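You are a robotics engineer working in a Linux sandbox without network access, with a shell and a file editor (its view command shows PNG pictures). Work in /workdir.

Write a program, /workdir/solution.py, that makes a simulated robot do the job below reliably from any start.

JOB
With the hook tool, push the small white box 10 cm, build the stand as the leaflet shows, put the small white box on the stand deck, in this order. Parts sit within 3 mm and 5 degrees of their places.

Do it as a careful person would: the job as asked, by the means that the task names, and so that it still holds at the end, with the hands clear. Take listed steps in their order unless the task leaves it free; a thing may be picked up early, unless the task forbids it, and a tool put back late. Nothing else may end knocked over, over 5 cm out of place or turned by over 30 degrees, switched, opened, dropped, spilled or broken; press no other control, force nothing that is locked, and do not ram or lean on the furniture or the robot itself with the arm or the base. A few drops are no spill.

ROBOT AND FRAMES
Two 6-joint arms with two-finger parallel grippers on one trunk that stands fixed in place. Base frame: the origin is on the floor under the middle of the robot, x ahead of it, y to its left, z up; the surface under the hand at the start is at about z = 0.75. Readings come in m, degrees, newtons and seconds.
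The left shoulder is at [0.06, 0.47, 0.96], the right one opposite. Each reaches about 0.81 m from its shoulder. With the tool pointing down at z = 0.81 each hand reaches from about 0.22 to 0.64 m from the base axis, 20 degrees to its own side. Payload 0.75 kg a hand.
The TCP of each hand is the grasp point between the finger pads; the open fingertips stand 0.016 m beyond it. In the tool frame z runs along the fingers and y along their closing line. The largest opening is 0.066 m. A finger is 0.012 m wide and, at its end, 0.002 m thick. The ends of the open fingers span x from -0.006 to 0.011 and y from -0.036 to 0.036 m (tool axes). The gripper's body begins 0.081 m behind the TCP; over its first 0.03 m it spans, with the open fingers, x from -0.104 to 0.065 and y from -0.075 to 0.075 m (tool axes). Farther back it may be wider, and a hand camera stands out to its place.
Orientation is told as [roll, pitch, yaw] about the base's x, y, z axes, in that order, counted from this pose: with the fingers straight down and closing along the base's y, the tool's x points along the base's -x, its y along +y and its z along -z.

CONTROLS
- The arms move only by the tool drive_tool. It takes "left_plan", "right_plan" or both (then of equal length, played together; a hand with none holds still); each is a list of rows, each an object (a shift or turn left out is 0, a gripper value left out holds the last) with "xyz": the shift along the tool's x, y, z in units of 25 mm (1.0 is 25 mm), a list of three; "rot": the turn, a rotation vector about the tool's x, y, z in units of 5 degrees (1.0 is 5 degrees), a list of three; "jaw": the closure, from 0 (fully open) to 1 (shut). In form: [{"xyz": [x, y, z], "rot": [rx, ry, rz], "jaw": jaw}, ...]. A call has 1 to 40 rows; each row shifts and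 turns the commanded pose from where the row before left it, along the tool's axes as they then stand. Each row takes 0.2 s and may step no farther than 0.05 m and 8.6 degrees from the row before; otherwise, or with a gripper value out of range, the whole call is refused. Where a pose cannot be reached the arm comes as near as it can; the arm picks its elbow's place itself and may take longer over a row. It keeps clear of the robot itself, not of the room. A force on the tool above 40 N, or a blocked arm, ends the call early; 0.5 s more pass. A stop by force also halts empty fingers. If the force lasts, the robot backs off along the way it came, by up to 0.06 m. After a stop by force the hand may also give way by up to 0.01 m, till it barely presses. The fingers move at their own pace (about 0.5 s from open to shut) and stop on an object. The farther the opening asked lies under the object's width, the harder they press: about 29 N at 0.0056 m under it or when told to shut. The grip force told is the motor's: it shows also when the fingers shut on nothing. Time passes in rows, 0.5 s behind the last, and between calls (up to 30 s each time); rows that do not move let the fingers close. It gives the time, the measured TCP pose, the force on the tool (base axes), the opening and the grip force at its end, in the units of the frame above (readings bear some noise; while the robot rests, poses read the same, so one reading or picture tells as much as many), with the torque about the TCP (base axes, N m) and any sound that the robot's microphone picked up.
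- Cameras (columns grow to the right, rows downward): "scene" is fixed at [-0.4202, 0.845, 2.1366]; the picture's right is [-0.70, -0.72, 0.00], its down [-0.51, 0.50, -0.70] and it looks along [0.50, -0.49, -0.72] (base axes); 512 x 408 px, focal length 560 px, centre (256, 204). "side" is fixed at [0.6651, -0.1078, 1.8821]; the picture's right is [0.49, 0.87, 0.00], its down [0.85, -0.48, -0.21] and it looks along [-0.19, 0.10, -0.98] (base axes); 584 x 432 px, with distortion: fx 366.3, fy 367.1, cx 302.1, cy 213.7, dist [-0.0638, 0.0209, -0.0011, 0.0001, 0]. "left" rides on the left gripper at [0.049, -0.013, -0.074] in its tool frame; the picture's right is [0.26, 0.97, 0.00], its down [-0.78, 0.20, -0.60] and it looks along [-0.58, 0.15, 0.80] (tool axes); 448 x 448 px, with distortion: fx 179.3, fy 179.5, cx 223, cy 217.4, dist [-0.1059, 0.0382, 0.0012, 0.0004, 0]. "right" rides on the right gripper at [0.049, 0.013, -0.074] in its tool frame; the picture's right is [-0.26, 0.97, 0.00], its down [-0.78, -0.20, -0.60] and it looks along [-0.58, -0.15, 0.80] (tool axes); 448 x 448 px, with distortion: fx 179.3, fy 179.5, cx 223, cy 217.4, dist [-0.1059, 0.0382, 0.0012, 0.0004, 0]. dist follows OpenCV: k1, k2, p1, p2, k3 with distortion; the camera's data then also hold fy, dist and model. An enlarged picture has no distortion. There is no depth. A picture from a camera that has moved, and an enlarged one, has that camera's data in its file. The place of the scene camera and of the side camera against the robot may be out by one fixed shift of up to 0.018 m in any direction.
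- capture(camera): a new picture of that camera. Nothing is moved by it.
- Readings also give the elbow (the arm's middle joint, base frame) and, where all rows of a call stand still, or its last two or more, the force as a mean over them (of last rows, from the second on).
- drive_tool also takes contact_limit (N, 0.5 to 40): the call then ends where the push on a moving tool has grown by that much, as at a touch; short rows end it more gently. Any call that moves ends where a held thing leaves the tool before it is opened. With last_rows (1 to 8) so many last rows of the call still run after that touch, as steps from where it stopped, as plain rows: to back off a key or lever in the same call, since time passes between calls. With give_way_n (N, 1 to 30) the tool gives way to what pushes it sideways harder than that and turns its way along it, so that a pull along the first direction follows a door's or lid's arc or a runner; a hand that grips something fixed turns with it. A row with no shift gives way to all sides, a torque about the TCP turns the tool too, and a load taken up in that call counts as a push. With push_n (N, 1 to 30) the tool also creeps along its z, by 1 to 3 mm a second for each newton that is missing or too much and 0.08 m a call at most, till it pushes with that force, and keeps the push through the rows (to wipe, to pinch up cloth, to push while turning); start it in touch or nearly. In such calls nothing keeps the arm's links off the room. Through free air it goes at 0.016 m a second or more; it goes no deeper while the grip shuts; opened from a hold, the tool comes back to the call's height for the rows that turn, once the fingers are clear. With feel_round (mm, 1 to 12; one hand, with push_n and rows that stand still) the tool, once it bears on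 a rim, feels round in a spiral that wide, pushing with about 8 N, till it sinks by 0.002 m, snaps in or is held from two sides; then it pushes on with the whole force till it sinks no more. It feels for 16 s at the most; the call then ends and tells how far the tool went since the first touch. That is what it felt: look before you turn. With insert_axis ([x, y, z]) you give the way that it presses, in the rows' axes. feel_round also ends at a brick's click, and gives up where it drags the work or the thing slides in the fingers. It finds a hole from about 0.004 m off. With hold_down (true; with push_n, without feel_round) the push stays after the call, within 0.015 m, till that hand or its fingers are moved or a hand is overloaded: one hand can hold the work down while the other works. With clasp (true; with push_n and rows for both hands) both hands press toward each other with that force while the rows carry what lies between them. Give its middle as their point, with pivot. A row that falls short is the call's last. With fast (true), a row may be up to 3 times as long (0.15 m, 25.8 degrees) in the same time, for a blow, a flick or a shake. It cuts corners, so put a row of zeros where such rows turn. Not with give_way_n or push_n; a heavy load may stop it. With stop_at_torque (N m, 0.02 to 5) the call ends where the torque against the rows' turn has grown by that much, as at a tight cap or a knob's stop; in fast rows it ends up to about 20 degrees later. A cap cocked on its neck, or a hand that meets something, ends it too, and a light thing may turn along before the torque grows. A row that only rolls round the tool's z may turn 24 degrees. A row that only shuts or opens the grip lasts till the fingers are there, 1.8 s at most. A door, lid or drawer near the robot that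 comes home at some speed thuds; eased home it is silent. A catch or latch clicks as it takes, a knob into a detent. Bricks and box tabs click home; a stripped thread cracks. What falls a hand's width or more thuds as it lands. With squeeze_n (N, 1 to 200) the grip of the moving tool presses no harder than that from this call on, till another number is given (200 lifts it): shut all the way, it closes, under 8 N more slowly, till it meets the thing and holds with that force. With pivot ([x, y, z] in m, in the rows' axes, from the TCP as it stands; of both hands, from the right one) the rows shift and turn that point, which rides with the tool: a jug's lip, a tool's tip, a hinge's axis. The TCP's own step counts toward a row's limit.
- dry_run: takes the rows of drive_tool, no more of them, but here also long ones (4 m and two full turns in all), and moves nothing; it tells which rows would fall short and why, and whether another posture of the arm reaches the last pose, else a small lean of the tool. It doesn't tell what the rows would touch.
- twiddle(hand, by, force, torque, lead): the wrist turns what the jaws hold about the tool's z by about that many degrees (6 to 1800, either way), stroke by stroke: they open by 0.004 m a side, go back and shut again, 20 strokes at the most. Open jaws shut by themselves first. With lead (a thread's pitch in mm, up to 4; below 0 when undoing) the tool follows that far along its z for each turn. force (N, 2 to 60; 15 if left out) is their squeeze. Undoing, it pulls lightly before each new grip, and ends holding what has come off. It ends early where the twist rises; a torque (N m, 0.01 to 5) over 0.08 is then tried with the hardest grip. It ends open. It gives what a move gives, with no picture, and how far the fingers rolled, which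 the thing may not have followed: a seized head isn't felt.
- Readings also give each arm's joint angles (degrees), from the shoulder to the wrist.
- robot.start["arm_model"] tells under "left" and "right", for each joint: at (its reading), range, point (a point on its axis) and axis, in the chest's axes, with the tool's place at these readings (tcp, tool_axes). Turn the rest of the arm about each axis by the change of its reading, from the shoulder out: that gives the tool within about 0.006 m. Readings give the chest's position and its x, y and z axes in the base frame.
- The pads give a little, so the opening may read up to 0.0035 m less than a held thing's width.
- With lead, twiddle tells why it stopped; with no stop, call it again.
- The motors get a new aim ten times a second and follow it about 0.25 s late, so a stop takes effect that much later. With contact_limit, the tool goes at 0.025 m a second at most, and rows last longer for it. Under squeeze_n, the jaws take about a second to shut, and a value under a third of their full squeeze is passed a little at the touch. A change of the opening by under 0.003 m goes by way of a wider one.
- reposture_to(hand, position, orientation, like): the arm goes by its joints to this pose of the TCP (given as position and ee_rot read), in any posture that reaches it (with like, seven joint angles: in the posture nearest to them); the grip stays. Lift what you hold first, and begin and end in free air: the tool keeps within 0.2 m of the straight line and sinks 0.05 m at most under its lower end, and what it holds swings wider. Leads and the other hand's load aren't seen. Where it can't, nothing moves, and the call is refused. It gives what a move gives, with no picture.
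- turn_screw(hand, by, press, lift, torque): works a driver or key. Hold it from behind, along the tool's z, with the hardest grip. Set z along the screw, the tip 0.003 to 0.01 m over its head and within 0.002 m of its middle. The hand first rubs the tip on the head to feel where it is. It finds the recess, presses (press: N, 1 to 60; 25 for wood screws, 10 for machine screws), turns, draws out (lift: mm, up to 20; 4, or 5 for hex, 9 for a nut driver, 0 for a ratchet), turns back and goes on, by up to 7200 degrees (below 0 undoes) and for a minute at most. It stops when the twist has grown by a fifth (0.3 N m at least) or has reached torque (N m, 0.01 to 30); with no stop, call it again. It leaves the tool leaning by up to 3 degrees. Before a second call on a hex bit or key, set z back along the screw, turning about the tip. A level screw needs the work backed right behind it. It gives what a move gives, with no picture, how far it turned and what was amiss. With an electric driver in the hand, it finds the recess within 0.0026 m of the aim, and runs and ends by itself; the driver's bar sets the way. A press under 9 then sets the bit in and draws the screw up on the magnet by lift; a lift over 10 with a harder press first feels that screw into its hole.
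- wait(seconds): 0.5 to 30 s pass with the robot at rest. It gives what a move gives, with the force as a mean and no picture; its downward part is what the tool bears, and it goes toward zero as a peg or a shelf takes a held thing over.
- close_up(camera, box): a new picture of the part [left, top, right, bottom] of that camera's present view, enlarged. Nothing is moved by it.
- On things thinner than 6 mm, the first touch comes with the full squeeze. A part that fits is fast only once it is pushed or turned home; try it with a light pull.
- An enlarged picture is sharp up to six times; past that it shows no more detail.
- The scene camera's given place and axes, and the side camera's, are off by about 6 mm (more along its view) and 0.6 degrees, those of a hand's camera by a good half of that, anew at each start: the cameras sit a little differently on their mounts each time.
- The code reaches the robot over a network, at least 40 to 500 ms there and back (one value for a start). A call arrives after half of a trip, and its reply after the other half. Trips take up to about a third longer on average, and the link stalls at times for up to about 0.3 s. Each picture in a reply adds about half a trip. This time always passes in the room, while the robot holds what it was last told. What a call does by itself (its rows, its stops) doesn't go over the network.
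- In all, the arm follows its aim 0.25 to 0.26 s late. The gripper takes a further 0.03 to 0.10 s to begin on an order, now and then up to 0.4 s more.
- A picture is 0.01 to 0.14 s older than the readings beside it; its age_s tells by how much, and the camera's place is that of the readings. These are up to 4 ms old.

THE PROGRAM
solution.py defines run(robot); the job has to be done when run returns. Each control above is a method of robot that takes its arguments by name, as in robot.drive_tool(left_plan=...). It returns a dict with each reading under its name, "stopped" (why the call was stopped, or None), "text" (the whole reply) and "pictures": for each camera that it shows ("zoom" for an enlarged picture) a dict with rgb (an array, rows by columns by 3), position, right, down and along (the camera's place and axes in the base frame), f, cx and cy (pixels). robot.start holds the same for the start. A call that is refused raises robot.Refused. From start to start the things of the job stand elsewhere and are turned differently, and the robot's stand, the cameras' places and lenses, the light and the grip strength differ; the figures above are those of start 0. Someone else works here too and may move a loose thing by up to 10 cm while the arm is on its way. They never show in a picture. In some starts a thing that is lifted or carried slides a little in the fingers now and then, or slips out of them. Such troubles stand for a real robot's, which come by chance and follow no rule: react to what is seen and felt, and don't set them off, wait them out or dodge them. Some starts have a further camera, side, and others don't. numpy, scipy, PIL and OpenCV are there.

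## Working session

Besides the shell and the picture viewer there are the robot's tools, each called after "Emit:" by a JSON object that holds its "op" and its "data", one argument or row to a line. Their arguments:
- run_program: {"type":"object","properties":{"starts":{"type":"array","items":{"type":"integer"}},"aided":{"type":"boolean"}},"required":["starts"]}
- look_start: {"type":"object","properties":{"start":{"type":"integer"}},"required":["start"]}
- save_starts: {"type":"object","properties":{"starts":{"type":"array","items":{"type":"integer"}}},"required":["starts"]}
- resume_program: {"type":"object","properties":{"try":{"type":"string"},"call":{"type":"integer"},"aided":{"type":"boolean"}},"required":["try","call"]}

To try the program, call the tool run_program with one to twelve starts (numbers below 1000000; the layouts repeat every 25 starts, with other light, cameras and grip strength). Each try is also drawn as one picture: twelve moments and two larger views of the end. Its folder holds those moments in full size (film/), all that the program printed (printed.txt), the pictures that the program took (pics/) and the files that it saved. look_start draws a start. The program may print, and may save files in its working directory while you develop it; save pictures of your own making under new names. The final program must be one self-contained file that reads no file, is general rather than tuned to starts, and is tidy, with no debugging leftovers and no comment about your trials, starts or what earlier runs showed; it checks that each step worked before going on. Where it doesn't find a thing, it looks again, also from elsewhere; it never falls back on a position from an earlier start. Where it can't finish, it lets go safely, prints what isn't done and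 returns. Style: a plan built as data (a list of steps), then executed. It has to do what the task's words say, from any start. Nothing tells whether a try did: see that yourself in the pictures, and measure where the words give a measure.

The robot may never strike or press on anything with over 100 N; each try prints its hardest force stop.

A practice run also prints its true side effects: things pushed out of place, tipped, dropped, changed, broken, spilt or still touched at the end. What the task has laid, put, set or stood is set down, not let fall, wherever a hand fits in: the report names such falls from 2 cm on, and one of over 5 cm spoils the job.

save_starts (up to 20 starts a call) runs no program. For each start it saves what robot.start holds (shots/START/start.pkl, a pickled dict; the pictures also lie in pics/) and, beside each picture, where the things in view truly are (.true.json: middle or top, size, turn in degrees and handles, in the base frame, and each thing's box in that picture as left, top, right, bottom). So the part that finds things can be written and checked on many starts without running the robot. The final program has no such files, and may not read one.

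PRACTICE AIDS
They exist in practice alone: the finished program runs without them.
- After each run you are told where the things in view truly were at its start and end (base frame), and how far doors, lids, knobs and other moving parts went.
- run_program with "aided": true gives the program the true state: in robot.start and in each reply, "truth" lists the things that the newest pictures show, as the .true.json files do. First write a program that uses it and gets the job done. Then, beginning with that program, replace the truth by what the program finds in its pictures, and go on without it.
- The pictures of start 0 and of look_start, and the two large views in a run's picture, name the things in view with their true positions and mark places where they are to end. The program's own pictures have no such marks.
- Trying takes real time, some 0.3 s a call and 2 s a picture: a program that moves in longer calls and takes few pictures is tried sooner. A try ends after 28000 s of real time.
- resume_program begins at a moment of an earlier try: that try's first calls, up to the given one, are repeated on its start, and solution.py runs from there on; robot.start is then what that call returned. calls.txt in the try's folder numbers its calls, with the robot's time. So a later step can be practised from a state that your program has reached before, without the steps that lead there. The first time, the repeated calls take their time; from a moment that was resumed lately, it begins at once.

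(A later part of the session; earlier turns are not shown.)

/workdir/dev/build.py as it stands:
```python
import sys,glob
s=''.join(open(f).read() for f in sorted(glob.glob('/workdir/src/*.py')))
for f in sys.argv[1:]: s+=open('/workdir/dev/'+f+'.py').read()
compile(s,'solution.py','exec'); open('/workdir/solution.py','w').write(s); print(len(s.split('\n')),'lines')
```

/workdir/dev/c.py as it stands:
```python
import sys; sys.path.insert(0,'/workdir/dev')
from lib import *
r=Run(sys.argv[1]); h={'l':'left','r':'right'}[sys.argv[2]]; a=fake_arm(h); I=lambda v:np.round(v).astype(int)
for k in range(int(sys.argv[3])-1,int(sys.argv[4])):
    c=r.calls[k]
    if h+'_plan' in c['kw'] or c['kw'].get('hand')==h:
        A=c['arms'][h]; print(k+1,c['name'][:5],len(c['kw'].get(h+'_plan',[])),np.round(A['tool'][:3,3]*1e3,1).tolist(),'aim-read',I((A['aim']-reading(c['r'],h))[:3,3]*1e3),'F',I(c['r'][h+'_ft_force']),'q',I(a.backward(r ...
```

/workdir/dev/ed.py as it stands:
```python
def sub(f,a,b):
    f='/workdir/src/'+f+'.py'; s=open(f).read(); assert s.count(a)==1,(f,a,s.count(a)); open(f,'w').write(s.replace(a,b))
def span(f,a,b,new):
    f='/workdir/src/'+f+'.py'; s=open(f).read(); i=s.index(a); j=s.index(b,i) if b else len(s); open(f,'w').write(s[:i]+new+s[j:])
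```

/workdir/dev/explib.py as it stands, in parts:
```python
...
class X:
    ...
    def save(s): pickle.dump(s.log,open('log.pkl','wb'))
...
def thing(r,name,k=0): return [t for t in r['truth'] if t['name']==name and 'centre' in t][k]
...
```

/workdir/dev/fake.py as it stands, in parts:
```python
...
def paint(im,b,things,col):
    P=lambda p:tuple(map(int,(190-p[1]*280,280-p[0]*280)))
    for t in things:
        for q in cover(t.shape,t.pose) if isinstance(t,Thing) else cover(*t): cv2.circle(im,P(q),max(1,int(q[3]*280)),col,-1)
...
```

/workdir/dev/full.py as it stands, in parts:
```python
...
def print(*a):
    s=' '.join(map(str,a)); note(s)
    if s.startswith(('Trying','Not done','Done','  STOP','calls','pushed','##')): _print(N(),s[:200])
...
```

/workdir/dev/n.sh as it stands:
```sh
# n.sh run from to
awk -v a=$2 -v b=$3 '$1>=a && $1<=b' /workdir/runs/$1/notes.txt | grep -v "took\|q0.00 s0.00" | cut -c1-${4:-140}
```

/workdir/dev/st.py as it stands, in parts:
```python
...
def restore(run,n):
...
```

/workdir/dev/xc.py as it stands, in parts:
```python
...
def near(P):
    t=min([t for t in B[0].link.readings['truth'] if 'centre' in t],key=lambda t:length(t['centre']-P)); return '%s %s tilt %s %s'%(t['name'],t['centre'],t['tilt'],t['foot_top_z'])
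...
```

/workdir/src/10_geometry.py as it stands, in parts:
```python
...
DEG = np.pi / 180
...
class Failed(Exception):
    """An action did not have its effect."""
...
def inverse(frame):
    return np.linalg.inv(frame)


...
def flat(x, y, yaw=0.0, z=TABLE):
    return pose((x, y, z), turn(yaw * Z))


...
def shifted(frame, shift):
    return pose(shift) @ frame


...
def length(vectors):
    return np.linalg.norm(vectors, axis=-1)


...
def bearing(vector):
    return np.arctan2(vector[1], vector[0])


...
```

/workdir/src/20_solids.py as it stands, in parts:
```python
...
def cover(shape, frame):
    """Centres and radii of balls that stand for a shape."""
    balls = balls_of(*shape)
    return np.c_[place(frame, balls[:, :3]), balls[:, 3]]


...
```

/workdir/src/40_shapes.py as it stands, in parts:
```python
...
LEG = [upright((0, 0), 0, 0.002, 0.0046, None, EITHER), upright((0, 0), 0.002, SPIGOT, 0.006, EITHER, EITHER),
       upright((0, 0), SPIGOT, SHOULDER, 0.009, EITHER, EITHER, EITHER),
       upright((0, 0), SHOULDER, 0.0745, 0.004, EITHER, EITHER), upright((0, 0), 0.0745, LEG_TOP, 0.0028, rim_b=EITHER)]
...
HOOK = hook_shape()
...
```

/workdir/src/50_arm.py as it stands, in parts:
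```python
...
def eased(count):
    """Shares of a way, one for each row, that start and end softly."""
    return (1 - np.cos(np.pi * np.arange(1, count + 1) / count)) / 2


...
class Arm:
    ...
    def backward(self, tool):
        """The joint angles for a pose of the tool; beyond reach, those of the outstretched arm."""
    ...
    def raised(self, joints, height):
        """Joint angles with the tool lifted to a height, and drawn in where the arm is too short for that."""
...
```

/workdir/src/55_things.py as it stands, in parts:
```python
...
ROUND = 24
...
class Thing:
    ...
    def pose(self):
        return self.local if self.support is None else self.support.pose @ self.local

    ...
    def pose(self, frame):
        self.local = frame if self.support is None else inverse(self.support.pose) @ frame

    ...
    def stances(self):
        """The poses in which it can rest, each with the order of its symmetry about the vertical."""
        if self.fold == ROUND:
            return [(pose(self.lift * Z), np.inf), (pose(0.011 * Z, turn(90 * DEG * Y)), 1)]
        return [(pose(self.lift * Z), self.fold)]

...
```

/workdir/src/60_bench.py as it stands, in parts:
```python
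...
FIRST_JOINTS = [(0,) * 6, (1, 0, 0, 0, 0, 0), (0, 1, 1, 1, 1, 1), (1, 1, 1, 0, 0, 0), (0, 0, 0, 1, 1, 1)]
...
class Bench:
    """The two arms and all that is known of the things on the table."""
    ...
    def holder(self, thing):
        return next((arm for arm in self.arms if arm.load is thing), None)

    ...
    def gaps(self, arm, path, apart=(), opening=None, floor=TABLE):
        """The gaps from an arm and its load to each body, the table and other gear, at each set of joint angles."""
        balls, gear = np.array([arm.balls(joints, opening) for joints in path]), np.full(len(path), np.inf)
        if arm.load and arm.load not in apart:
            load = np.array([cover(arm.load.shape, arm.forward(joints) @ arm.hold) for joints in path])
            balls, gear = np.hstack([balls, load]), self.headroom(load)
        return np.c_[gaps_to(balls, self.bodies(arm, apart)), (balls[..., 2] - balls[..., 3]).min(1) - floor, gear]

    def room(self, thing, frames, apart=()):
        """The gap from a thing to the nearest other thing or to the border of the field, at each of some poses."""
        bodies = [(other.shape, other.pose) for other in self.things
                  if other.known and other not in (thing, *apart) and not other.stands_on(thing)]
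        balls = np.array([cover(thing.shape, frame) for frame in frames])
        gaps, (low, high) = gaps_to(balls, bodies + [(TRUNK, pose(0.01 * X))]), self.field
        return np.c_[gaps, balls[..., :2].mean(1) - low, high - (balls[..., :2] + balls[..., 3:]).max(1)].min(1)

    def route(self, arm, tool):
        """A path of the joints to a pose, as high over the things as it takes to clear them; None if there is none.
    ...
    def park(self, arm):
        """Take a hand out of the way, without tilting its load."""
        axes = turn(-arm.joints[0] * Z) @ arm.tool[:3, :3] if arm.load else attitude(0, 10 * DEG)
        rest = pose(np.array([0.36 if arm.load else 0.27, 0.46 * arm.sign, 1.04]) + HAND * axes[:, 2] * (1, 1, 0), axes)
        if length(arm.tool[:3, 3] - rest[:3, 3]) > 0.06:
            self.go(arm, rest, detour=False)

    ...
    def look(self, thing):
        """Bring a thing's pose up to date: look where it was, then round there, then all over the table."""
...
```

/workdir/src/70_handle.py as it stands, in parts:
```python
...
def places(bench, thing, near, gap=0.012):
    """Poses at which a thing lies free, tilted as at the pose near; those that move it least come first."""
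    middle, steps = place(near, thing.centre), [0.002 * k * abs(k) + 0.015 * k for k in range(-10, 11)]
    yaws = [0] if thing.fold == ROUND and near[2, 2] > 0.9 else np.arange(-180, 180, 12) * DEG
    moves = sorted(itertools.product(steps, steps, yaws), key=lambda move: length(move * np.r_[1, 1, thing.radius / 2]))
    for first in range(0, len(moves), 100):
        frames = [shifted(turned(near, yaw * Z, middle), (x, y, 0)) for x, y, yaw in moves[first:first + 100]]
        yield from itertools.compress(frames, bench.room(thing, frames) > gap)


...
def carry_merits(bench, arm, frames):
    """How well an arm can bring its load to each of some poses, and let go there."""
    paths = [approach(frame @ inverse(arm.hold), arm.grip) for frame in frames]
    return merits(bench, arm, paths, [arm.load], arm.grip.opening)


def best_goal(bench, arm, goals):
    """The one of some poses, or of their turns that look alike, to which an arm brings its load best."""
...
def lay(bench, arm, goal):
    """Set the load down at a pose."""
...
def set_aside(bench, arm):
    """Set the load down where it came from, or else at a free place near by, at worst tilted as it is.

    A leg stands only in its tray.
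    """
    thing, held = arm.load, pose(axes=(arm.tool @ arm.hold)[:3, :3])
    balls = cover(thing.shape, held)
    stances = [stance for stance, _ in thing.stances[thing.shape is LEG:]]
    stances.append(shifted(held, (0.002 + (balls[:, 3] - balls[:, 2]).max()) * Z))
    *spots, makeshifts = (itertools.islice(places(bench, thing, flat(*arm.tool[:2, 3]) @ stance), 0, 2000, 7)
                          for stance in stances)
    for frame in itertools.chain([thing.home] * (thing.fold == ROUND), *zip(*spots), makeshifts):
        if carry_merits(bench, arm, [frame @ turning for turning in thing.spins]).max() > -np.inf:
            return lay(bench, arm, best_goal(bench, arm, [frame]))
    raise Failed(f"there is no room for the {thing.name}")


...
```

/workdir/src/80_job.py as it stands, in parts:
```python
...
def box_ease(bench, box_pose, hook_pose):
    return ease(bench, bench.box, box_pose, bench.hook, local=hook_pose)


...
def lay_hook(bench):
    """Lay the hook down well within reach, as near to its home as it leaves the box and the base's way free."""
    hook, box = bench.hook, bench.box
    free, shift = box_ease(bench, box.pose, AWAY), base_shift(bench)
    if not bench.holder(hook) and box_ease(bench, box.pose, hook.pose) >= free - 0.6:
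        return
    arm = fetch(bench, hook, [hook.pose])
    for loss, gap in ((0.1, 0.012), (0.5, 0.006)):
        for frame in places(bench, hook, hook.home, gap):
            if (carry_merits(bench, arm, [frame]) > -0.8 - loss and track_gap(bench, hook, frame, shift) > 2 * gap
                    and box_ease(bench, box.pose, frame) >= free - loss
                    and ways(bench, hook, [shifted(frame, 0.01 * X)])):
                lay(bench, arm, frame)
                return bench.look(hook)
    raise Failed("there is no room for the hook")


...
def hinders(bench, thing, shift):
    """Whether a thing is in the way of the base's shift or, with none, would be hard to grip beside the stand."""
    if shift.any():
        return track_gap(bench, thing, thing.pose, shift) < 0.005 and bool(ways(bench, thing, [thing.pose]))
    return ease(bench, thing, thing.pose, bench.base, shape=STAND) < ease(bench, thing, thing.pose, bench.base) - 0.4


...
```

```bash
cd /workdir; cp bak/solution_031.py solution.py; bash dev/n.sh 033_start184 150 200 150; echo; bash dev/n.sh 033_start187 146 156 150;  bash dev/n.sh 033_start187 225 275 150; for s in 181 184 188 183 190; do echo $s; sed -n '/== put the box/,/== put the hook/p' runs/033_start$s/notes.txt | tail -9 | cut -c1-150; done
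```

```text
152 p44 hold l hook q0.75 w39.2 [0.1 0.0 -0.2 -0.0 -0.2 -0.0] 
153 p45 sight l box q0.77 s0.77 ok at [730.8 267.5 748.3] [0.1 0.1 30.6] d[-3.6 -1.1 -1.4] 
161 settle 3 nudges, miss [1.1 1.3 1.8 0.5 -0.1 0.1]
163 p46 sight l box q0.16 s0.95 ok at [688.8 347.4 749.8] [0.0 -0.0 84.2] d[1.3 6.8 1.4] 
169 p47 sight l box q0.76 s0.88 ok at [678.6 361.8 748.3] [-0.2 -0.1 31.5] d[-3.4 1.5 -0.8] 
169 pushed 108.0
169 == lay the hook down (487 s)
171 Trying to lay the hook down: the left arm has no free way.
172 Trying to lay the hook down: the left arm has no free way.
176 p48 hold l hook q0.81 w38.2 [1.3 0.1 4.8 -0.2 -7.1 -0.2] 
183 settle 3 nudges, miss [-0.2 -1.3 -0.5 0.6 0.0 -0.2]
184 release hook at [379.9 123.4 867.5] [-21.1 13.2 51.2] w38.2
187 == draw the base within reach (541 s)
190 p49 sight l base q0.94 s1.00 ok at [431.8 8.4 751.0] [-0.0 0.1 10.6] d[-0.1 0.6 1.0] 
190 take base r12 leeway 23
196 p50 sight r base q0.82 s0.81 ok at [432.4 7.6 749.9] [-0.2 0.0 10.4] d[0.6 -0.8 -1.0] 
200 settle 1 nudges, miss [-0.5 0.7 -0.3 0.0 -0.2 -0.1]

146 settle 2 nudges, miss [-0.7 0.3 -0.8 -0.1 -0.1 0.0]
149 p43 hold l hook q0.82 w39.5 [-0.4 -0.3 0.9 0.9 -0.4 -0.2] 
153 p44 hold l hook q0.73 w40.8 [3.0 -0.3 -5.3 -12.9 18.3 -0.4] 
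153 Trying to push the box with the hook: the hook has swivelled in the fingers.
155 p45 sight l box q0.89 s0.36 ok at [692.3 421.6 748.9] [0.2 -0.0 7.1] d[0.5 0.1 0.0] 
228 p56 sight r blue post q0.84 s1.00 ok at [265.6 -211.8 757.1] [-88.4 -0.1 -40.8] d[-0.2 -1.0 1.7] 
228 take blue post r4 leeway 25
232 p57 sight r blue post q0.75 s1.00 ok at [265.5 -212.7 756.6] [-90.1 -0.1 -40.3] d[-0.1 -0.9 -0.4] 
244 settle 5 nudges, miss [0.7 0.6 1.3 -0.0 0.4 -0.1]
247 p58 hold r blue post q0.92 w15.0 [0.4 -0.1 -2.1 0.0 0.9 0.1] 
247 Trying to draw the base within reach: the blue post can't be brought to its place as it is held.
248 Trying to draw the base within reach: the blue post can't be brought to its place as it is held.
254 p59 hold r blue post q0.82 w15.0 [0.1 0.0 -0.1 0.1 -0.9 -0.0] 
259 settle 2 nudges, miss [-1.4 0.3 -0.3 0.1 -0.2 0.1]
260 release blue post at [264.2 -458.3 749.7] [-0.5 -0.3 30.1] w15.0
263 == press leg 1 into the base (655 s)
268 p60 sight l leg q0.81 s0.86 ok at [444.1 458.6 756.7] [-0.5 2.4 0.1] d[-1.7 -0.6 -0.4] 
268 take leg l0 leeway 31
272 p61 sight l leg q0.82 s0.84 ok at [447.8 457.1 756.7] [-1.7 -1.5 0.7] d[3.7 -1.5 -0.0] 
181
559 settle 1 nudges, miss [0.5 0.1 -1.7 -0.2 -0.1 0.1]
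560 release box at [356.7 9.4 839.8] [-0.3 -0.1 87.0] w61.6
565 p136 sight l deck q0.87 s0.24 ok at [347.6 12.4 833.4] [0.1 -0.3 86.8] d[-2.7 2.1 1.8] 
566 p137 sight l box q0.84 s1.00 ok at [355.9 9.6 840.1] [-0.3 -0.3 87.1] d[1.9 -1.8 -1.4] 
566 sits box False dz 1.5 xy 5.1
569 p138 sight l deck q0.90 s0.58 ok at [347.5 12.9 831.8] [-0.5 -0.2 86.9] d[-0.1 0.5 -1.6] 
572 p139 sight l box q0.72 s1.00 ok at [355.7 9.3 839.4] [-0.3 -0.1 87.3] d[4.3 -3.3 -0.5] 
572 sits box True dz 0.7 xy 5.9
572 == put the hook back (1128 s)
184
596 p137 hold l box q0.87 w60.8 [0.2 1.0 -2.7 -1.8 4.0 3.5] 
597 p138 sight l deck q0.92 s0.33 ok at [332.9 -8.0 831.0] [-1.0 -1.7 159.7] d[0.0 -0.1 -1.3] 
600 p139 hold l box q0.89 w60.8 [-0.3 -0.4 0.1 -0.1 -0.5 -1.0] 
603 settle 1 nudges, miss [-0.6 0.6 0.8 -0.1 0.2 -0.4]
604 release box at [335.7 -5.8 841.0] [-1.0 0.8 -110.5] w60.8
609 p140 sight l deck q0.91 s0.42 ok at [332.7 -8.0 832.0] [-0.1 0.0 159.9] d[-0.2 -0.1 1.0] 
610 p141 sight l box q0.71 s1.00 ok at [337.2 -6.6 840.3] [0.8 0.5 -110.6] d[2.0 -1.0 -1.7] 
610 sits box True dz 0.9 xy 4.3
610 == put the hook back (1496 s)
188
642 p152 hold l box q0.77 w61.9 [3.9 0.9 -1.3 -0.4 3.7 1.1] 
643 p153 sight l deck q0.93 s0.30 ok at [346.3 -3.7 829.7] [-1.1 -1.5 152.4] d[-1.5 1.0 -3.4] 
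646 p154 hold l box q0.75 w61.9 [-0.3 0.3 0.1 -0.8 -0.2 -0.9] 
649 settle 1 nudges, miss [0.1 0.1 -0.8 0.1 -0.0 -0.0]
650 release box at [348.8 -0.6 838.3] [0.9 1.3 -27.8] w61.9
655 p155 sight l deck q0.88 s0.38 ok at [346.3 -3.4 830.7] [-0.1 0.1 152.7] d[-0.1 0.3 1.0] 
656 p156 sight l box q0.99 s1.00 ok at [350.1 -3.2 838.3] [0.0 -0.4 -27.8] d[1.5 -3.2 -0.9] 
656 sits box True dz 0.6 xy 4.3
656 == put the hook back (1290 s)
183
648 p151 sight l deck q0.41 s0.08 NO at [342.1 -5.3 833.1] [2.1 1.3 51.9] d[0.8 1.5 0.5] 
651 p152 sight r deck q0.98 s0.63 ok at [341.3 -7.0 833.1] [-0.1 -0.1 52.3] d[-0.1 -0.3 0.5] 
656 p153 hold l box q0.86 w60.5 [-0.1 0.0 0.0 -0.1 0.1 -0.2] 
659 settle 1 nudges, miss [-0.1 -0.1 -0.4 -0.1 0.0 0.2]
660 release box at [345.1 -10.8 841.2] [-0.0 -0.2 -37.6] w60.5
665 p154 sight l deck q0.90 s0.24 ok at [342.1 -5.4 833.0] [0.9 0.1 52.0] d[0.8 1.6 -0.1] 
666 p155 sight l box q0.76 s1.00 ok at [344.7 -9.6 840.2] [-0.1 0.8 -37.5] d[-1.2 -0.3 -0.8] 
666 sits box True dz 0.8 xy 2.1
666 == put the hook back (1424 s)
190
669 p153 hold l box q0.79 w61.5 [0.6 0.2 -0.9 -0.8 0.1 -0.1] 
670 p154 sight l deck q0.63 s0.13 ok at [291.0 40.1 833.4] [0.8 -0.2 -168.1] d[0.3 0.3 0.6] 
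673 p155 hold l box q0.74 w61.5 [0.1 -0.0 -0.0 0.0 0.2 -0.1] 
676 settle 1 nudges, miss [0.4 -0.6 0.6 0.1 0.1 -0.1]
677 release box at [290.5 43.9 841.9] [0.2 1.1 101.7] w61.5
682 p156 sight l deck q0.98 s0.20 ok at [290.8 40.6 833.4] [-0.0 -0.2 -168.0] d[-0.2 0.4 0.0] 
683 p157 sight l box q0.82 s1.00 ok at [290.5 44.3 840.6] [0.1 -0.0 102.3] d[0.3 0.1 -1.4] 
683 sits box True dz 0.9 xy 0.8
683 == put the hook back (1300 s)
```

```bash
cd /workdir; cat dev/st.py; bash dev/n.sh 033_start184 130 153 150; python dev/c.py 033_start184 l 160 186; sed -n '/== put the hook/,$p' runs/033_start184/notes.txt | cut -c1-150; python - <<'E'
from PIL import Image
import glob
fs=sorted(glob.glob('/workdir/runs/033_start184/film/*.png'))[5:9]
W=Image.new('RGB',(1280,800))
for i,f in enumerate(fs): W.paste(Image.open(f),(i%2*640,i//2*400))
W.save('/tmp/a.png'); print(fs)
E
```

```text
from fake import *
def restore(run,n):
    r=Run(run); s=r.L['states'][n]; b=make(0)
    for t,(l,sp,h) in zip(b.things,s['things']): t.local,t.support,t.home=l,None if sp is None else b.things[sp],h
    b.link.readings.update(r.calls[n-1]['r']); b.link.readings.update(r.calls[n-2]['r']); b.push_origin=s['origin']
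    for a,(o,m,nm,aim,lean,hold,load,g) in zip(b.arms,s['arms']):
        a.offsets,a.mount,a.aim,a.hold=o,m,a.reading,hold
        if load: a.load=b.things[load]; a.grip=(list(a.load.grips)+list(a.load.knobs))[g]
    return b
133 p40 sight l box q0.81 s1.00 ok at [734.4 268.6 749.7] [-0.1 -0.1 30.6] d[-0.4 -0.3 0.7] 
136 p41 sight l hook q0.91 s0.96 ok at [580.1 339.3 777.9] [-2.0 0.8 -78.0] d[-0.6 0.3 1.5] 
136 take hook l22 leeway 8
140 p42 sight l hook q0.92 s0.51 ok at [581.0 339.4 774.9] [-1.6 0.5 -78.0] d[0.9 0.1 -2.9] 
146 settle 2 nudges, miss [0.1 -0.5 -0.5 -0.0 0.0 -0.2]
149 p43 hold l hook q0.84 w39.2 [0.2 0.1 0.0 -0.8 -0.3 0.2] 
152 p44 hold l hook q0.75 w39.2 [0.1 0.0 -0.2 -0.0 -0.2 -0.0] 
153 p45 sight l box q0.77 s0.77 ok at [730.8 267.5 748.3] [0.1 0.1 30.6] d[-3.6 -1.1 -1.4] 
160 repos 0 [571.0, 96.9, 851.2] aim-read [ 7 -7 41] F [ -4   3 -10] q [-37  47  61   5  49 -77] w39.2
162 drive 29 [519.2, 184.3, 853.0] aim-read [ 5 -2 28] F [ 17 -12  -8] q [-32  29  93   3  34 -72] w39.2
164 drive 13 [510.1, 199.3, 853.7] aim-read [ 5 -2 26] F [ 16 -10  -8] q [-31  27  97   2  33 -71] w39.2
165 repos 0 [509.6, 199.9, 853.2] aim-read [ 6 -2 26] F [ 16 -11  -7] q [-31  27  98   1  32 -71] w39.2
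167 drive 5 [516.1, 187.9, 852.5] aim-read [ 5 -4 11] F [-16   9   0] q [-32  29  94   2  34 -72] w39.2
168 drive 10 [515.8, 187.2, 924.0] aim-read [ 4 -3 31] F [ 9 -6 -6] q [-32  23  88   1  46 -70] w39.2
170 drive 20 [444.7, 465.1, 1039.8] aim-read [-3  2 12] F [15 -1  1] q [ -1 -11 109   2  59 -73] w39.2
171 repos 0 [444.3, 465.2, 1039.6] aim-read [-2  2 13] F [15 -1  1] q [ -1 -11 109   2  59 -73] w39.2
172 drive 11 [442.4, 464.7, 1066.0] aim-read [ 0  0 19] F [  1  -1 -13] q [ -2 -11 105   2  65 -72] w39.2
173 drive 11 [440.3, 464.5, 1093.6] aim-read [ 0  0 15] F [ -3  -1 -12] q [ -1 -11  99   2  70 -71] w39.2
174 drive 27 [470.3, 243.0, 869.8] aim-read [ 1 -1  4] F [ 3 -1  4] q [ -32   18  107   17   36 -103] w38.2
175 repos 0 [469.8, 243.3, 868.7] aim-read [ 2 -1  5] F [ 2 -1  2] q [ -32   18  107   17   36 -103] w38.2
177 drive 10 [468.9, 245.5, 856.5] aim-read [3 1 4] F [ 1 -2  4] q [-29  19 109   2  33 -87] w38.2
178 repos 0 [470.4, 247.3, 854.0] aim-read [2 0 4] F [ 3 -3  5] q [-28  19 109   1  32 -86] w38.2
180 repos 0 [468.9, 246.8, 852.6] aim-read [ 5 -4 22] F [  6  -3 -10] q [-29  19 109   2  33 -87] w38.2
182 repos 0 [468.6, 246.6, 853.6] aim-read [ 9 -3 24] F [ -4   1 -12] q [-29  19 109   2  33 -87] w38.2
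184 drive 7 [470.5, 247.0, 850.4] aim-read [ 2 -1  3] F [ 2 -1  4] q [-28  20 109   2  32 -87] w38.2
185 drive 2 [469.9, 247.3, 849.8] aim-read [ 3 -1  3] F [0 1 1] q [-28  20 109   2  32 -87] w60.5
186 drive 11 [457.4, 252.1, 896.3] aim-read [ 0 -1 15] F [14 -6 -4] q [-29  12 109   1  39 -86] w60.5
610 == put the hook back (1496 s)
613 p142 sight l hook q0.31 s0.73 NO at [376.1 122.5 860.9] [-19.8 12.6 51.3] d[-3.9 -0.9 -6.6] 
616 p143 sight l hook q0.24 s0.70 NO at [371.8 120.7 862.7] [-20.6 12.6 50.4] d[-8.1 -2.7 -4.8] 
619 p144 seek hook at [442.0 327.3]: 1
622 p145 sight l hook q0.94 s1.00 ok at [376.3 110.6 786.0] [-4.6 0.4 52.6] d[-3.1 -1.1 9.0] 
622 take hook l18 leeway 27
626 p146 sight l hook q0.88 s0.51 ok at [376.3 111.6 785.2] [-5.5 0.2 52.5] d[-0.0 1.0 -0.8] 
632 settle 2 nudges, miss [0.0 0.7 0.0 -0.3 0.0 0.2]
633 took w39.2
635 p147 hold l hook q0.74 w39.2 [0.0 0.2 0.9 -1.5 -0.2 0.4] 
638 p148 hold l hook q0.81 w39.2 [0.4 -0.2 -0.7 1.1 0.2 -0.2] 
643 settle 2 nudges, miss [0.2 -0.6 0.6 -0.1 0.0 0.1]
644 release hook at [581.2 338.8 777.5] [-0.9 1.2 -78.0] w39.2
650 p149 sight l hook q0.88 s1.00 ok at [580.6 338.8 776.3] [-1.6 1.0 -78.0] d[-0.5 -0.1 -1.2] 
650 == clear the hands (1591 s)
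652 Done.
652 calls 652 pics 150 clock 1599.8 cpu 208
['/workdir/runs/033_start184/film/05_360s.png', '/workdir/runs/033_start184/film/06_562s.png', '/workdir/runs/033_start184/film/07_780s.png', '/workdir/runs/033_start184/film/08_1017s.png']
```

View /tmp/a.png

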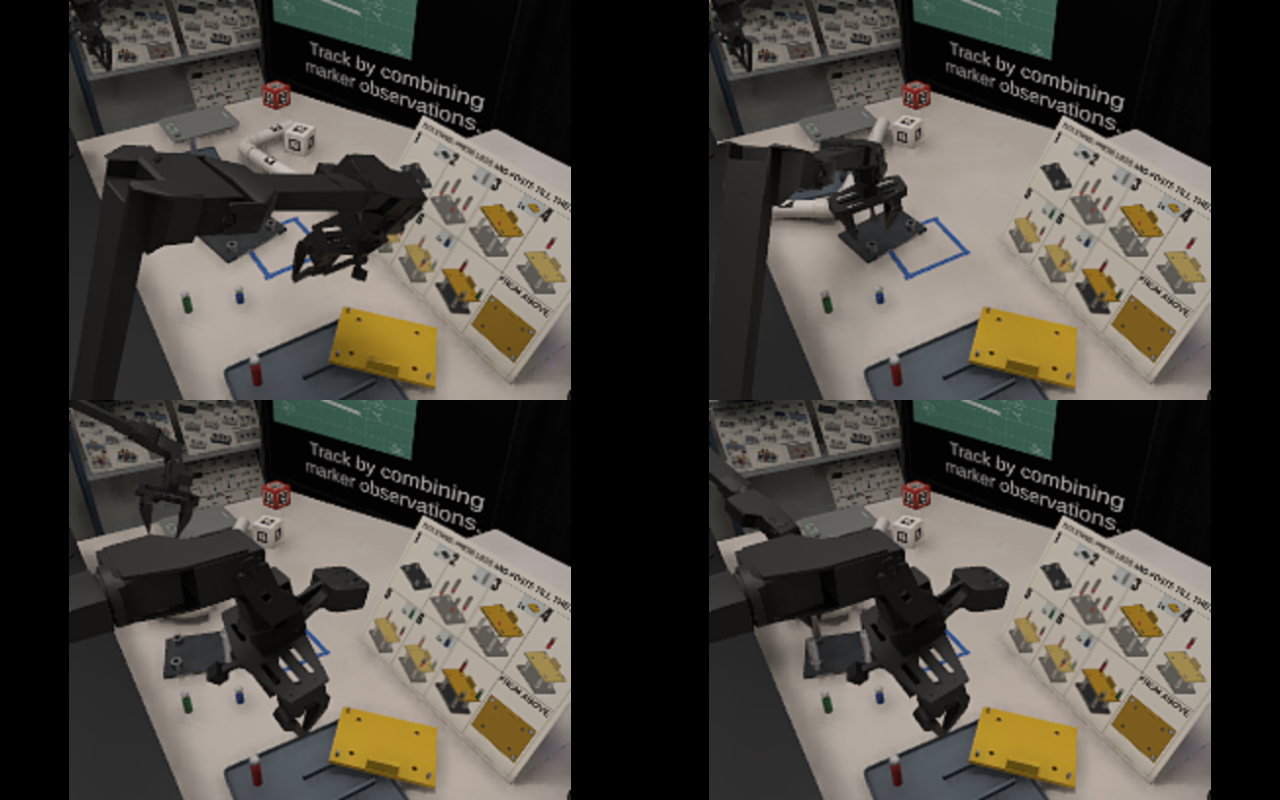

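```bash
cd /workdir/dev; cat > /tmp/t.py <<'E'
from st import *
b=restore('033_start184',169); a=b.left
print('field',b.field)
def ly(b,a,frame):
    print('lay at',frame[:3,3],bearing(frame[:,0])/DEG,'merit',carry_merits(b,a,[frame]))
    tool=shifted(frame,.025*Z)@inverse(a.hold)
    ends=(a.joints,a.backward(tool)); print(np.array(ends)/DEG)
    names=[t.name for t in b.things if t is not a.load]+['plate','c1','c2','other','table','gear']
    for first,height in itertools.product(FIRST_JOINTS[:2],(0,.87,.92,.97,1.03,1.12)):
        up,over=(a.raised(j,height) for j in ends)
        corners=np.array([ends[0],up,np.where(first,over,up),over,ends[1]])
        marks = np.r_[0, np.cumsum(length(np.diff(corners, axis=0) * (1, 1, 0.8, 0.5, 0.5, 0.5)) + 1e-9)]
        gone = marks[-1] * eased(2 + int(marks[-1] / (2.8 * DEG)))
        path = np.array([np.interp(gone, marks, column) for column in corners.T]).T
        g=b.gaps(a,path,floor=b.floor); i,j=np.unravel_index(g.argmin(),g.shape)
        print(first,height,'%.3f'%g.min(),names[j],i,len(path),'end %.3f'%g[-1].min(),names[g[-1].argmin()])
    im=np.full((240,380,3),255,np.uint8); paint(im,b,b.things,(200,200,200)); paint(im,b,[(HOOK,frame)],(0,160,0)); cv2.imwrite('/tmp/a.png',cv2.resize(im,None,fx=2,fy=2))
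    raise SystemExit
lib.lay=ly
t=time.time()
try: lay_hook(b)
finally: print(time.time()-t)
E
PYTHONPATH=.:$PYTHONPATH python /tmp/t.py
```

```text
field (array([0.24, -0.59]), array([0.86, 0.48]))
lay at [0.53 0.22 0.78] -66.05325226444809 merit [-0.80]
[[-32.41 22.89 88.24 2.31 43.83 -72.00]
 [-32.26 64.90 32.10 -15.82 65.04 37.96]]
(0, 0, 0, 0, 0, 0) 0 -0.003 leaflet 25 31 end 0.005 leaflet
(0, 0, 0, 0, 0, 0) 0.87 -0.019 leaflet 25 33 end 0.005 leaflet
(0, 0, 0, 0, 0, 0) 0.92 -0.018 leaflet 27 34 end 0.005 leaflet
(0, 0, 0, 0, 0, 0) 0.97 -0.019 leaflet 29 36 end 0.005 leaflet
(0, 0, 0, 0, 0, 0) 1.03 -0.017 leaflet 33 40 end 0.005 leaflet
(0, 0, 0, 0, 0, 0) 1.12 -0.019 leaflet 39 46 end 0.005 leaflet
(1, 0, 0, 0, 0, 0) 0 -0.003 leaflet 25 31 end 0.005 leaflet
(1, 0, 0, 0, 0, 0) 0.87 -0.018 leaflet 25 33 end 0.005 leaflet
(1, 0, 0, 0, 0, 0) 0.92 -0.018 leaflet 27 34 end 0.005 leaflet
(1, 0, 0, 0, 0, 0) 0.97 -0.019 leaflet 29 36 end 0.005 leaflet
(1, 0, 0, 0, 0, 0) 1.03 -0.017 leaflet 33 40 end 0.005 leaflet
(1, 0, 0, 0, 0, 0) 1.12 -0.019 leaflet 39 46 end 0.005 leaflet
0.6795387268066406
```

View /tmp/a.png

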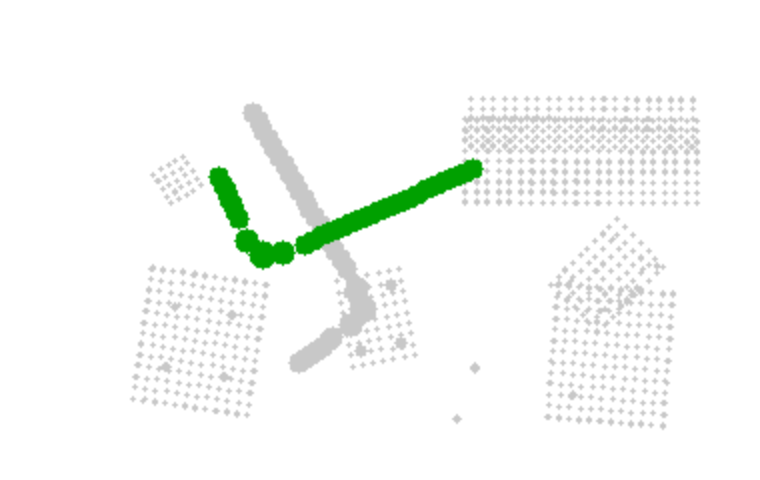

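```bash
cd /workdir/dev; cat > /tmp/e.py <<'E'
from ed import *
sub('70_handle','''    """Poses at which a thing lies free, tilted as at the pose near; those that move it least come first."""
''','''    """Free poses to which a thing can be lowered, tilted as at the pose near; those that move it least come first."""
''')
sub('70_handle','''        yield from itertools.compress(frames, bench.room(thing, frames) > gap)
''','''        for frame in itertools.compress(frames, bench.room(thing, frames) > gap):
            if bench.room(thing, [shifted(frame, height * Z) for height in (0.04, 0.08, 0.12)]).min() > gap:
                yield frame
''')
span('70_handle','''    *spots, makeshifts = (''','''    raise Failed(f"there is no room for the {thing.name}")''','''    slim, below = thing.fold == ROUND, flat(*arm.tool[:2, 3])
    *spots, makeshifts = (itertools.islice(places(bench, thing, below @ stance), 0, 2000, 7 if slim else 1)
                          for stance in stances)
    for frame in itertools.chain([thing.home] * slim, *zip(*spots), makeshifts):
        if carry_merits(bench, arm, [frame @ turning for turning in thing.spins]).max() > -np.inf:
            lay(bench, arm, best_goal(bench, arm, [frame]))
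            return bench.look(thing)
''')
sub('80_job','''    if not bench.holder(hook) and box_ease(bench, box.pose, hook.pose) >= free - 0.6:
''','''    if not (bench.holder(hook) or hinders(bench, hook, shift) or box_ease(bench, box.pose, hook.pose) < free - 0.6):
''')
E
PYTHONPATH=. python /tmp/e.py; cd ..; sed -n '/^def set_aside/,/^def watch/p' src/70_handle.py; awk 'length>120' src/*.py; cd dev; PYTHONPATH=.:$PYTHONPATH python /tmp/t.py; cat > /tmp/t2.py <<'E'
from st import *
b=restore('033_start184',169); a=b.left
def ly(b,a,frame): print('lay at',frame[:3,3],bearing(frame[:,0])/DEG,frame[2,2],'merit',carry_merits(b,a,[frame]),b.route(a,shifted(frame,.025*Z)@inverse(a.hold)) is not None)
lib.ly=lib.lay=ly; Bench.look=lambda *a:0
b.park(a); t=time.time(); set_aside(b,a); print(time.time()-t)
E
PYTHONPATH=.:$PYTHONPATH python /tmp/t2.py; tail -8 fake.py
```

```text
def set_aside(bench, arm):
    """Set the load down where it came from, or else at a free place near by, at worst tilted as it is.

    A leg stands only in its tray.
    """
    thing, held = arm.load, pose(axes=(arm.tool @ arm.hold)[:3, :3])
    balls = cover(thing.shape, held)
    stances = [stance for stance, _ in thing.stances[thing.shape is LEG:]]
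    stances.append(shifted(held, (0.002 + (balls[:, 3] - balls[:, 2]).max()) * Z))
    slim, below = thing.fold == ROUND, flat(*arm.tool[:2, 3])
    *spots, makeshifts = (itertools.islice(places(bench, thing, below @ stance), 0, 2000, 7 if slim else 1)
                          for stance in stances)
    for frame in itertools.chain([thing.home] * slim, *zip(*spots), makeshifts):
        if carry_merits(bench, arm, [frame @ turning for turning in thing.spins]).max() > -np.inf:
            lay(bench, arm, best_goal(bench, arm, [frame]))
            return bench.look(thing)
    raise Failed(f"there is no room for the {thing.name}")


def watch(bench, arm, thing):
field (array([0.24, -0.59]), array([0.86, 0.48]))
lay at [0.52 0.21 0.78] -78.05325226444809 merit [-0.38]
[[-32.41 22.89 88.24 2.31 43.83 -72.00]
 [-34.23 58.71 44.43 -19.67 62.21 50.56]]
(0, 0, 0, 0, 0, 0) 0 -0.016 leaflet 22 30 end 0.024 table
(0, 0, 0, 0, 0, 0) 0.87 -0.016 leaflet 21 32 end 0.024 table
(0, 0, 0, 0, 0, 0) 0.92 0.005 leaflet 21 34 end 0.024 table
(0, 0, 0, 0, 0, 0) 0.97 0.024 table 35 36 end 0.024 table
(0, 0, 0, 0, 0, 0) 1.03 0.024 table 39 40 end 0.024 table
(0, 0, 0, 0, 0, 0) 1.12 0.024 table 46 47 end 0.024 table
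(1, 0, 0, 0, 0, 0) 0 -0.020 leaflet 23 31 end 0.024 table
(1, 0, 0, 0, 0, 0) 0.87 -0.010 leaflet 22 33 end 0.024 table
(1, 0, 0, 0, 0, 0) 0.92 0.004 leaflet 21 35 end 0.024 table
(1, 0, 0, 0, 0, 0) 0.97 0.024 table 36 37 end 0.024 table
(1, 0, 0, 0, 0, 0) 1.03 0.024 table 40 41 end 0.024 table
(1, 0, 0, 0, 0, 0) 1.12 0.024 table 46 47 end 0.024 table
0.8642590045928955
lay at [0.38 0.12 0.87] 51.14590644745407 0.8987962509938539 merit [-0.71] True
3.025179624557495
        clear_hands(b); push_box(b); paint(im,b,[b.box],(0,0,255)); lay_hook(b); paint(im,b,[b.hook],(0,160,0)); draw_base(b); paint(im,b,[b.base],(0,0,0))
        paint(im,b,b.posts.values(),(255,0,255))
        for k in range(4): fit_leg(b,k)
        fit_deck(b)
        for c in PINS: fit_post(b,c)
        check_deck(b); put_box(b); return_hook(b); clear_hands(b)
    except Failed as e: out.append('FAILED %s @%s'%(e,[f.name for f in traceback.extract_tb(e.__traceback__)][1:]))
    print(i,'%.0fs rows %d'%(time.time()-t0,b.link.robot.rows),' '.join(out),flush=True); cv2.putText(im,str(i),(5,20),0,.6,(0,0,0)); cv2.imwrite('/tmp/f%02d.png'%i,im)
```

```bash
cd /workdir/dev; cat > /tmp/e.py <<'E'
from ed import *
span('70_handle','''def set_aside(''','''        if carry_merits(bench, arm, [frame @ turning for''','''def set_aside(bench, arm):
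    """Set the load down where it came from, else near there or near the hand, at worst tilted as it is.

    A leg stands only in its tray.
    """
    thing, held = arm.load, pose(axes=(arm.tool @ arm.hold)[:3, :3])
    slim, balls = thing.fold == ROUND, cover(thing.shape, held)
    proper = [stance for stance, _ in thing.stances[thing.shape is LEG:]]
    tilted = [shifted(held, (0.002 + (balls[:, 3] - balls[:, 2]).max()) * Z)]

    def spots(near, stances):
        level = flat(*near[:2, 3], bearing(near[:, 0]))
        return zip(*(itertools.islice(places(bench, thing, level @ stance), 0, 2000, 7 if slim else 1)
                     for stance in stances))

    choices = itertools.chain([[thing.home]] * slim, spots(thing.home, proper), spots(arm.tool, proper),
                              spots(arm.tool, tilted))
    for frame in itertools.chain.from_iterable(choices):
''')
E
PYTHONPATH=. python /tmp/e.py; sed -n '/^def set_aside/,/^def watch/p' ../src/70_handle.py; awk 'length>120' ../src/*.py; PYTHONPATH=.:$PYTHONPATH python /tmp/t2.py; (PYTHONPATH=.:$PYTHONPATH OMP_NUM_THREADS=1 python fake.py $(seq 0 2 24) > /tmp/f0.txt 2>&1 &) ; PYTHONPATH=.:$PYTHONPATH OMP_NUM_THREADS=1 timeout 570 python fake.py $(seq 1 2 23); cat /tmp/f0.txt
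```

```text
def set_aside(bench, arm):
    """Set the load down where it came from, else near there or near the hand, at worst tilted as it is.

    A leg stands only in its tray.
    """
    thing, held = arm.load, pose(axes=(arm.tool @ arm.hold)[:3, :3])
    slim, balls = thing.fold == ROUND, cover(thing.shape, held)
    proper = [stance for stance, _ in thing.stances[thing.shape is LEG:]]
    tilted = [shifted(held, (0.002 + (balls[:, 3] - balls[:, 2]).max()) * Z)]

    def spots(near, stances):
        level = flat(*near[:2, 3], bearing(near[:, 0]))
        return zip(*(itertools.islice(places(bench, thing, level @ stance), 0, 2000, 7 if slim else 1)
                     for stance in stances))

    choices = itertools.chain([[thing.home]] * slim, spots(thing.home, proper), spots(arm.tool, proper),
                              spots(arm.tool, tilted))
    for frame in itertools.chain.from_iterable(choices):
        if carry_merits(bench, arm, [frame @ turning for turning in thing.spins]).max() > -np.inf:
            lay(bench, arm, best_goal(bench, arm, [frame]))
            return bench.look(thing)
    raise Failed(f"there is no room for the {thing.name}")


def watch(bench, arm, thing):
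lay at [0.58 0.27 0.77] -90.0532522644481 1.0 merit [-0.72] True
0.40757274627685547
1 54s rows 2105 hook:l36/17>16 base:r141/24>24 gree:r1/35>27 leg:l0/25>24 leg:l0/29>25 leg:l1/25>30 leg:l1/26>29 deck:r7/30>33 red :r0/27>25 gree:r1/27>34 blue:r0/32>33 box:l0/31>19
3 39s rows 2123 hook:l52/5>1 hook:l35/5>4 base:r57/19>27 leg:l0/26>19 leg:l0/27>25 leg:l0/26>25 leg:l1/25>32 deck:r25/31>26 red :r0/25>17 gree:r1/21>39 blue:r1/25>37 box:l0/17>28 hook:l25/10>2
5 47s rows 2059 hook:l18/18>16 base:l27/7>16 leg:l0/31>22 leg:l0/30>23 leg:l1/26>31 leg:l1/25>27 deck:r7/24>36 red :r0/25>25 gree:r0/24>25 blue:r0/24>29 box:l1/9>32 hook:l22/13>14
7 58s rows 2076 hook:l46/13>16 gree:r1/20>19 base:l0/18>21 leg:l0/30>25 leg:l1/25>25 leg:l1/25>30 leg:l1/25>25 deck:r7/28>28 red :r0/29>23 gree:r0/27>28 blue:r0/35>21 box:l0/14>32
9 42s rows 2011 hook:l22/11>2 base:l120/24>26 leg:l0/32>24 leg:l1/20>23 leg:l0/25>24 leg:l1/25>29 deck:r22/30>32 red :r0/26>25 gree:r1/25>34 blue:r0/26>33 box:l1/7>27 hook:l22/2>11
11 41s rows 1935 hook:l18/17>17 base:l51/23>25 leg:l0/28>21 leg:l0/25>24 leg:l1/25>31 leg:l1/24>28 deck:r7/25>32 red :r0/26>28 gree:r0/27>24 blue:r0/26>23 box:l0/23>27
13 45s rows 1995 hook:l36/14>25 base:r12/27>24 leg:l0/27>21 leg:l1/26>27 leg:l0/27>26 leg:l1/25>28 deck:r22/23>35 red :r0/29>21 gree:r1/25>35 blue:r0/19>31 box:l1/9>19 hook:l13/26>13
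15 56s rows 2286 hook:l46/5>22 gree:r1/24>22 blue:r0/25>25 base:l27/19>19 leg:l0/30>27 leg:l0/30>32 leg:l1/25>32 leg:l1/25>24 deck:r22/28>36 red :r0/28>20 gree:r0/24>26 blue:r0/28>31 box:l0/11>18 hook:l12/23>10
17 37s rows 1988 hook:l46/16>3 base:l87/27>16 leg:l0/27>22 leg:l0/26>24 leg:l1/24>32 leg:l1/26>28 deck:r7/16>30 red :r0/28>25 gree:r0/26>25 blue:r0/28>22 box:l0/18>27 hook:l37/19>13
19 38s rows 2027 hook:l36/16>20 base:l84/13>17 leg:l0/29>21 leg:l0/25>24 leg:l1/26>31 leg:l1/25>27 deck:r7/23>32 red :r0/27>24 gree:r3/28>31 blue:r0/25>23 box:l0/11>28 hook:l36/20>16
21 37s rows 1931 hook:l41/16>6 base:l87/24>16 leg:l0/27>22 leg:l0/25>24 leg:l1/25>32 leg:l1/25>28 deck:r24/8>28 red :r0/25>23 gree:r1/25>36 blue:r1/25>32 box:l0/14>17 hook:l13/6>20
23 43s rows 1936 hook:l18/17>5 base:l162/17>16 leg:l0/28>21 leg:l1/25>25 leg:l1/26>31 leg:l1/25>27 deck:r22/30>37 red :r0/25>25 gree:r0/26>29 blue:r0/29>30 box:l1/8>33 hook:l23/11>20
0 37s rows 1934 hook:l18/17>17 base:r63/15>24 leg:l0/26>21 leg:l1/23>21 leg:l1/24>30 leg:l1/25>31 deck:r7/21>26 red :r0/30>27 gree:r1/21>35 blue:r0/26>30 box:l1/12>25
2 65s rows 2324 hook:l46/15>27 gree:r0/26>30 base:r18/27>25 leg:l0/29>24 leg:l0/30>19 leg:l1/25>30 leg:l1/25>29 deck:r7/32>34 red :r0/26>26 gree:r0/30>25 blue:r0/25>25 box:l0/9>22 hook:l12/25>16
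4 58s rows 2530 hook:l13/17>17 base:l147/9>13 gree:l0/27>27 leg:l0/29>25 leg:l1/25>28 leg:l1/24>32 leg:l1/25>25 deck:r25/24>29 red :r0/30>23 gree:l0/32>27 blue:r1/17>33 hook:l41/14>26 box:l0/11>19 hook:l36/25>17
6 43s rows 1945 hook:l40/12>6 base:l117/26>18 leg:l0/27>22 leg:l1/20>22 leg:l1/24>30 leg:l1/24>28 deck:r7/30>28 red :r0/28>25 gree:r0/25>28 blue:r0/29>22 box:l0/16>29 hook:l18/6>16
8 43s rows 2062 hook:l26/22>22 base:r135/24>23 leg:l0/28>21 leg:l0/27>25 leg:l0/27>24 leg:l1/24>27 deck:r7/31>27 red :r0/24>24 gree:r0/29>29 blue:r0/25>24 box:l0/9>31 hook:l12/20>8
10 49s rows 2002 hook:l36/14>15 base:r207/21>28 leg:l0/30>22 leg:l0/32>26 leg:l1/25>32 leg:l1/24>28 deck:r7/33>35 red :r0/26>23 gree:r0/35>25 blue:r0/24>27 box:l1/8>29 hook:l22/19>12
12 49s rows 2222 hook:l41/12>8 base:r207/24>25 leg:l0/31>21 leg:l0/31>20 leg:l1/25>30 leg:l1/26>29 deck:r22/32>35 red :r0/27>26 gree:r0/26>25 blue:r10/25>18 blue:r4/34>23 box:l0/19>22 hook:l13/10>15
14 41s rows 2266 hook:l17/15>17 base:r57/22>27 gree:r0/28>24 leg:l0/29>24 leg:l0/31>25 leg:l1/25>32 leg:l1/26>32 deck:r22/27>28 red :r0/31>30 gree:r1/20>34 blue:r1/15>37 box:l1/8>22 hook:l17/17>15
16 31s rows 1951 hook:l12/15>14 base:l48/27>25 leg:l0/24>21 leg:l0/26>25 leg:l0/24>23 leg:l1/25>27 deck:r22/26>36 red :r0/25>24 gree:r0/27>24 blue:r0/6>30 box:l0/21>32
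18 43s rows 1975 hook:l37/18>28 base:l189/25>25 leg:l0/29>24 leg:l0/30>20 leg:l1/24>30 leg:l1/24>30 deck:r7/26>34 red :r0/25>25 gree:r0/26>24 blue:r0/24>24 box:l0/17>22 hook:l12/28>17
20 37s rows 2023 hook:l40/7>17 base:l96/18>24 leg:l0/28>22 leg:l1/22>26 leg:l1/25>27 leg:l1/25>28 deck:r22/24>34 red :r0/29>22 gree:r1/25>35 blue:r0/18>30 box:l0/12>28 hook:l36/12>4
```

```bash
cd /workdir; python dev/build.py tail full; cp -r src bak/src_034
```

```text
2174 lines
```

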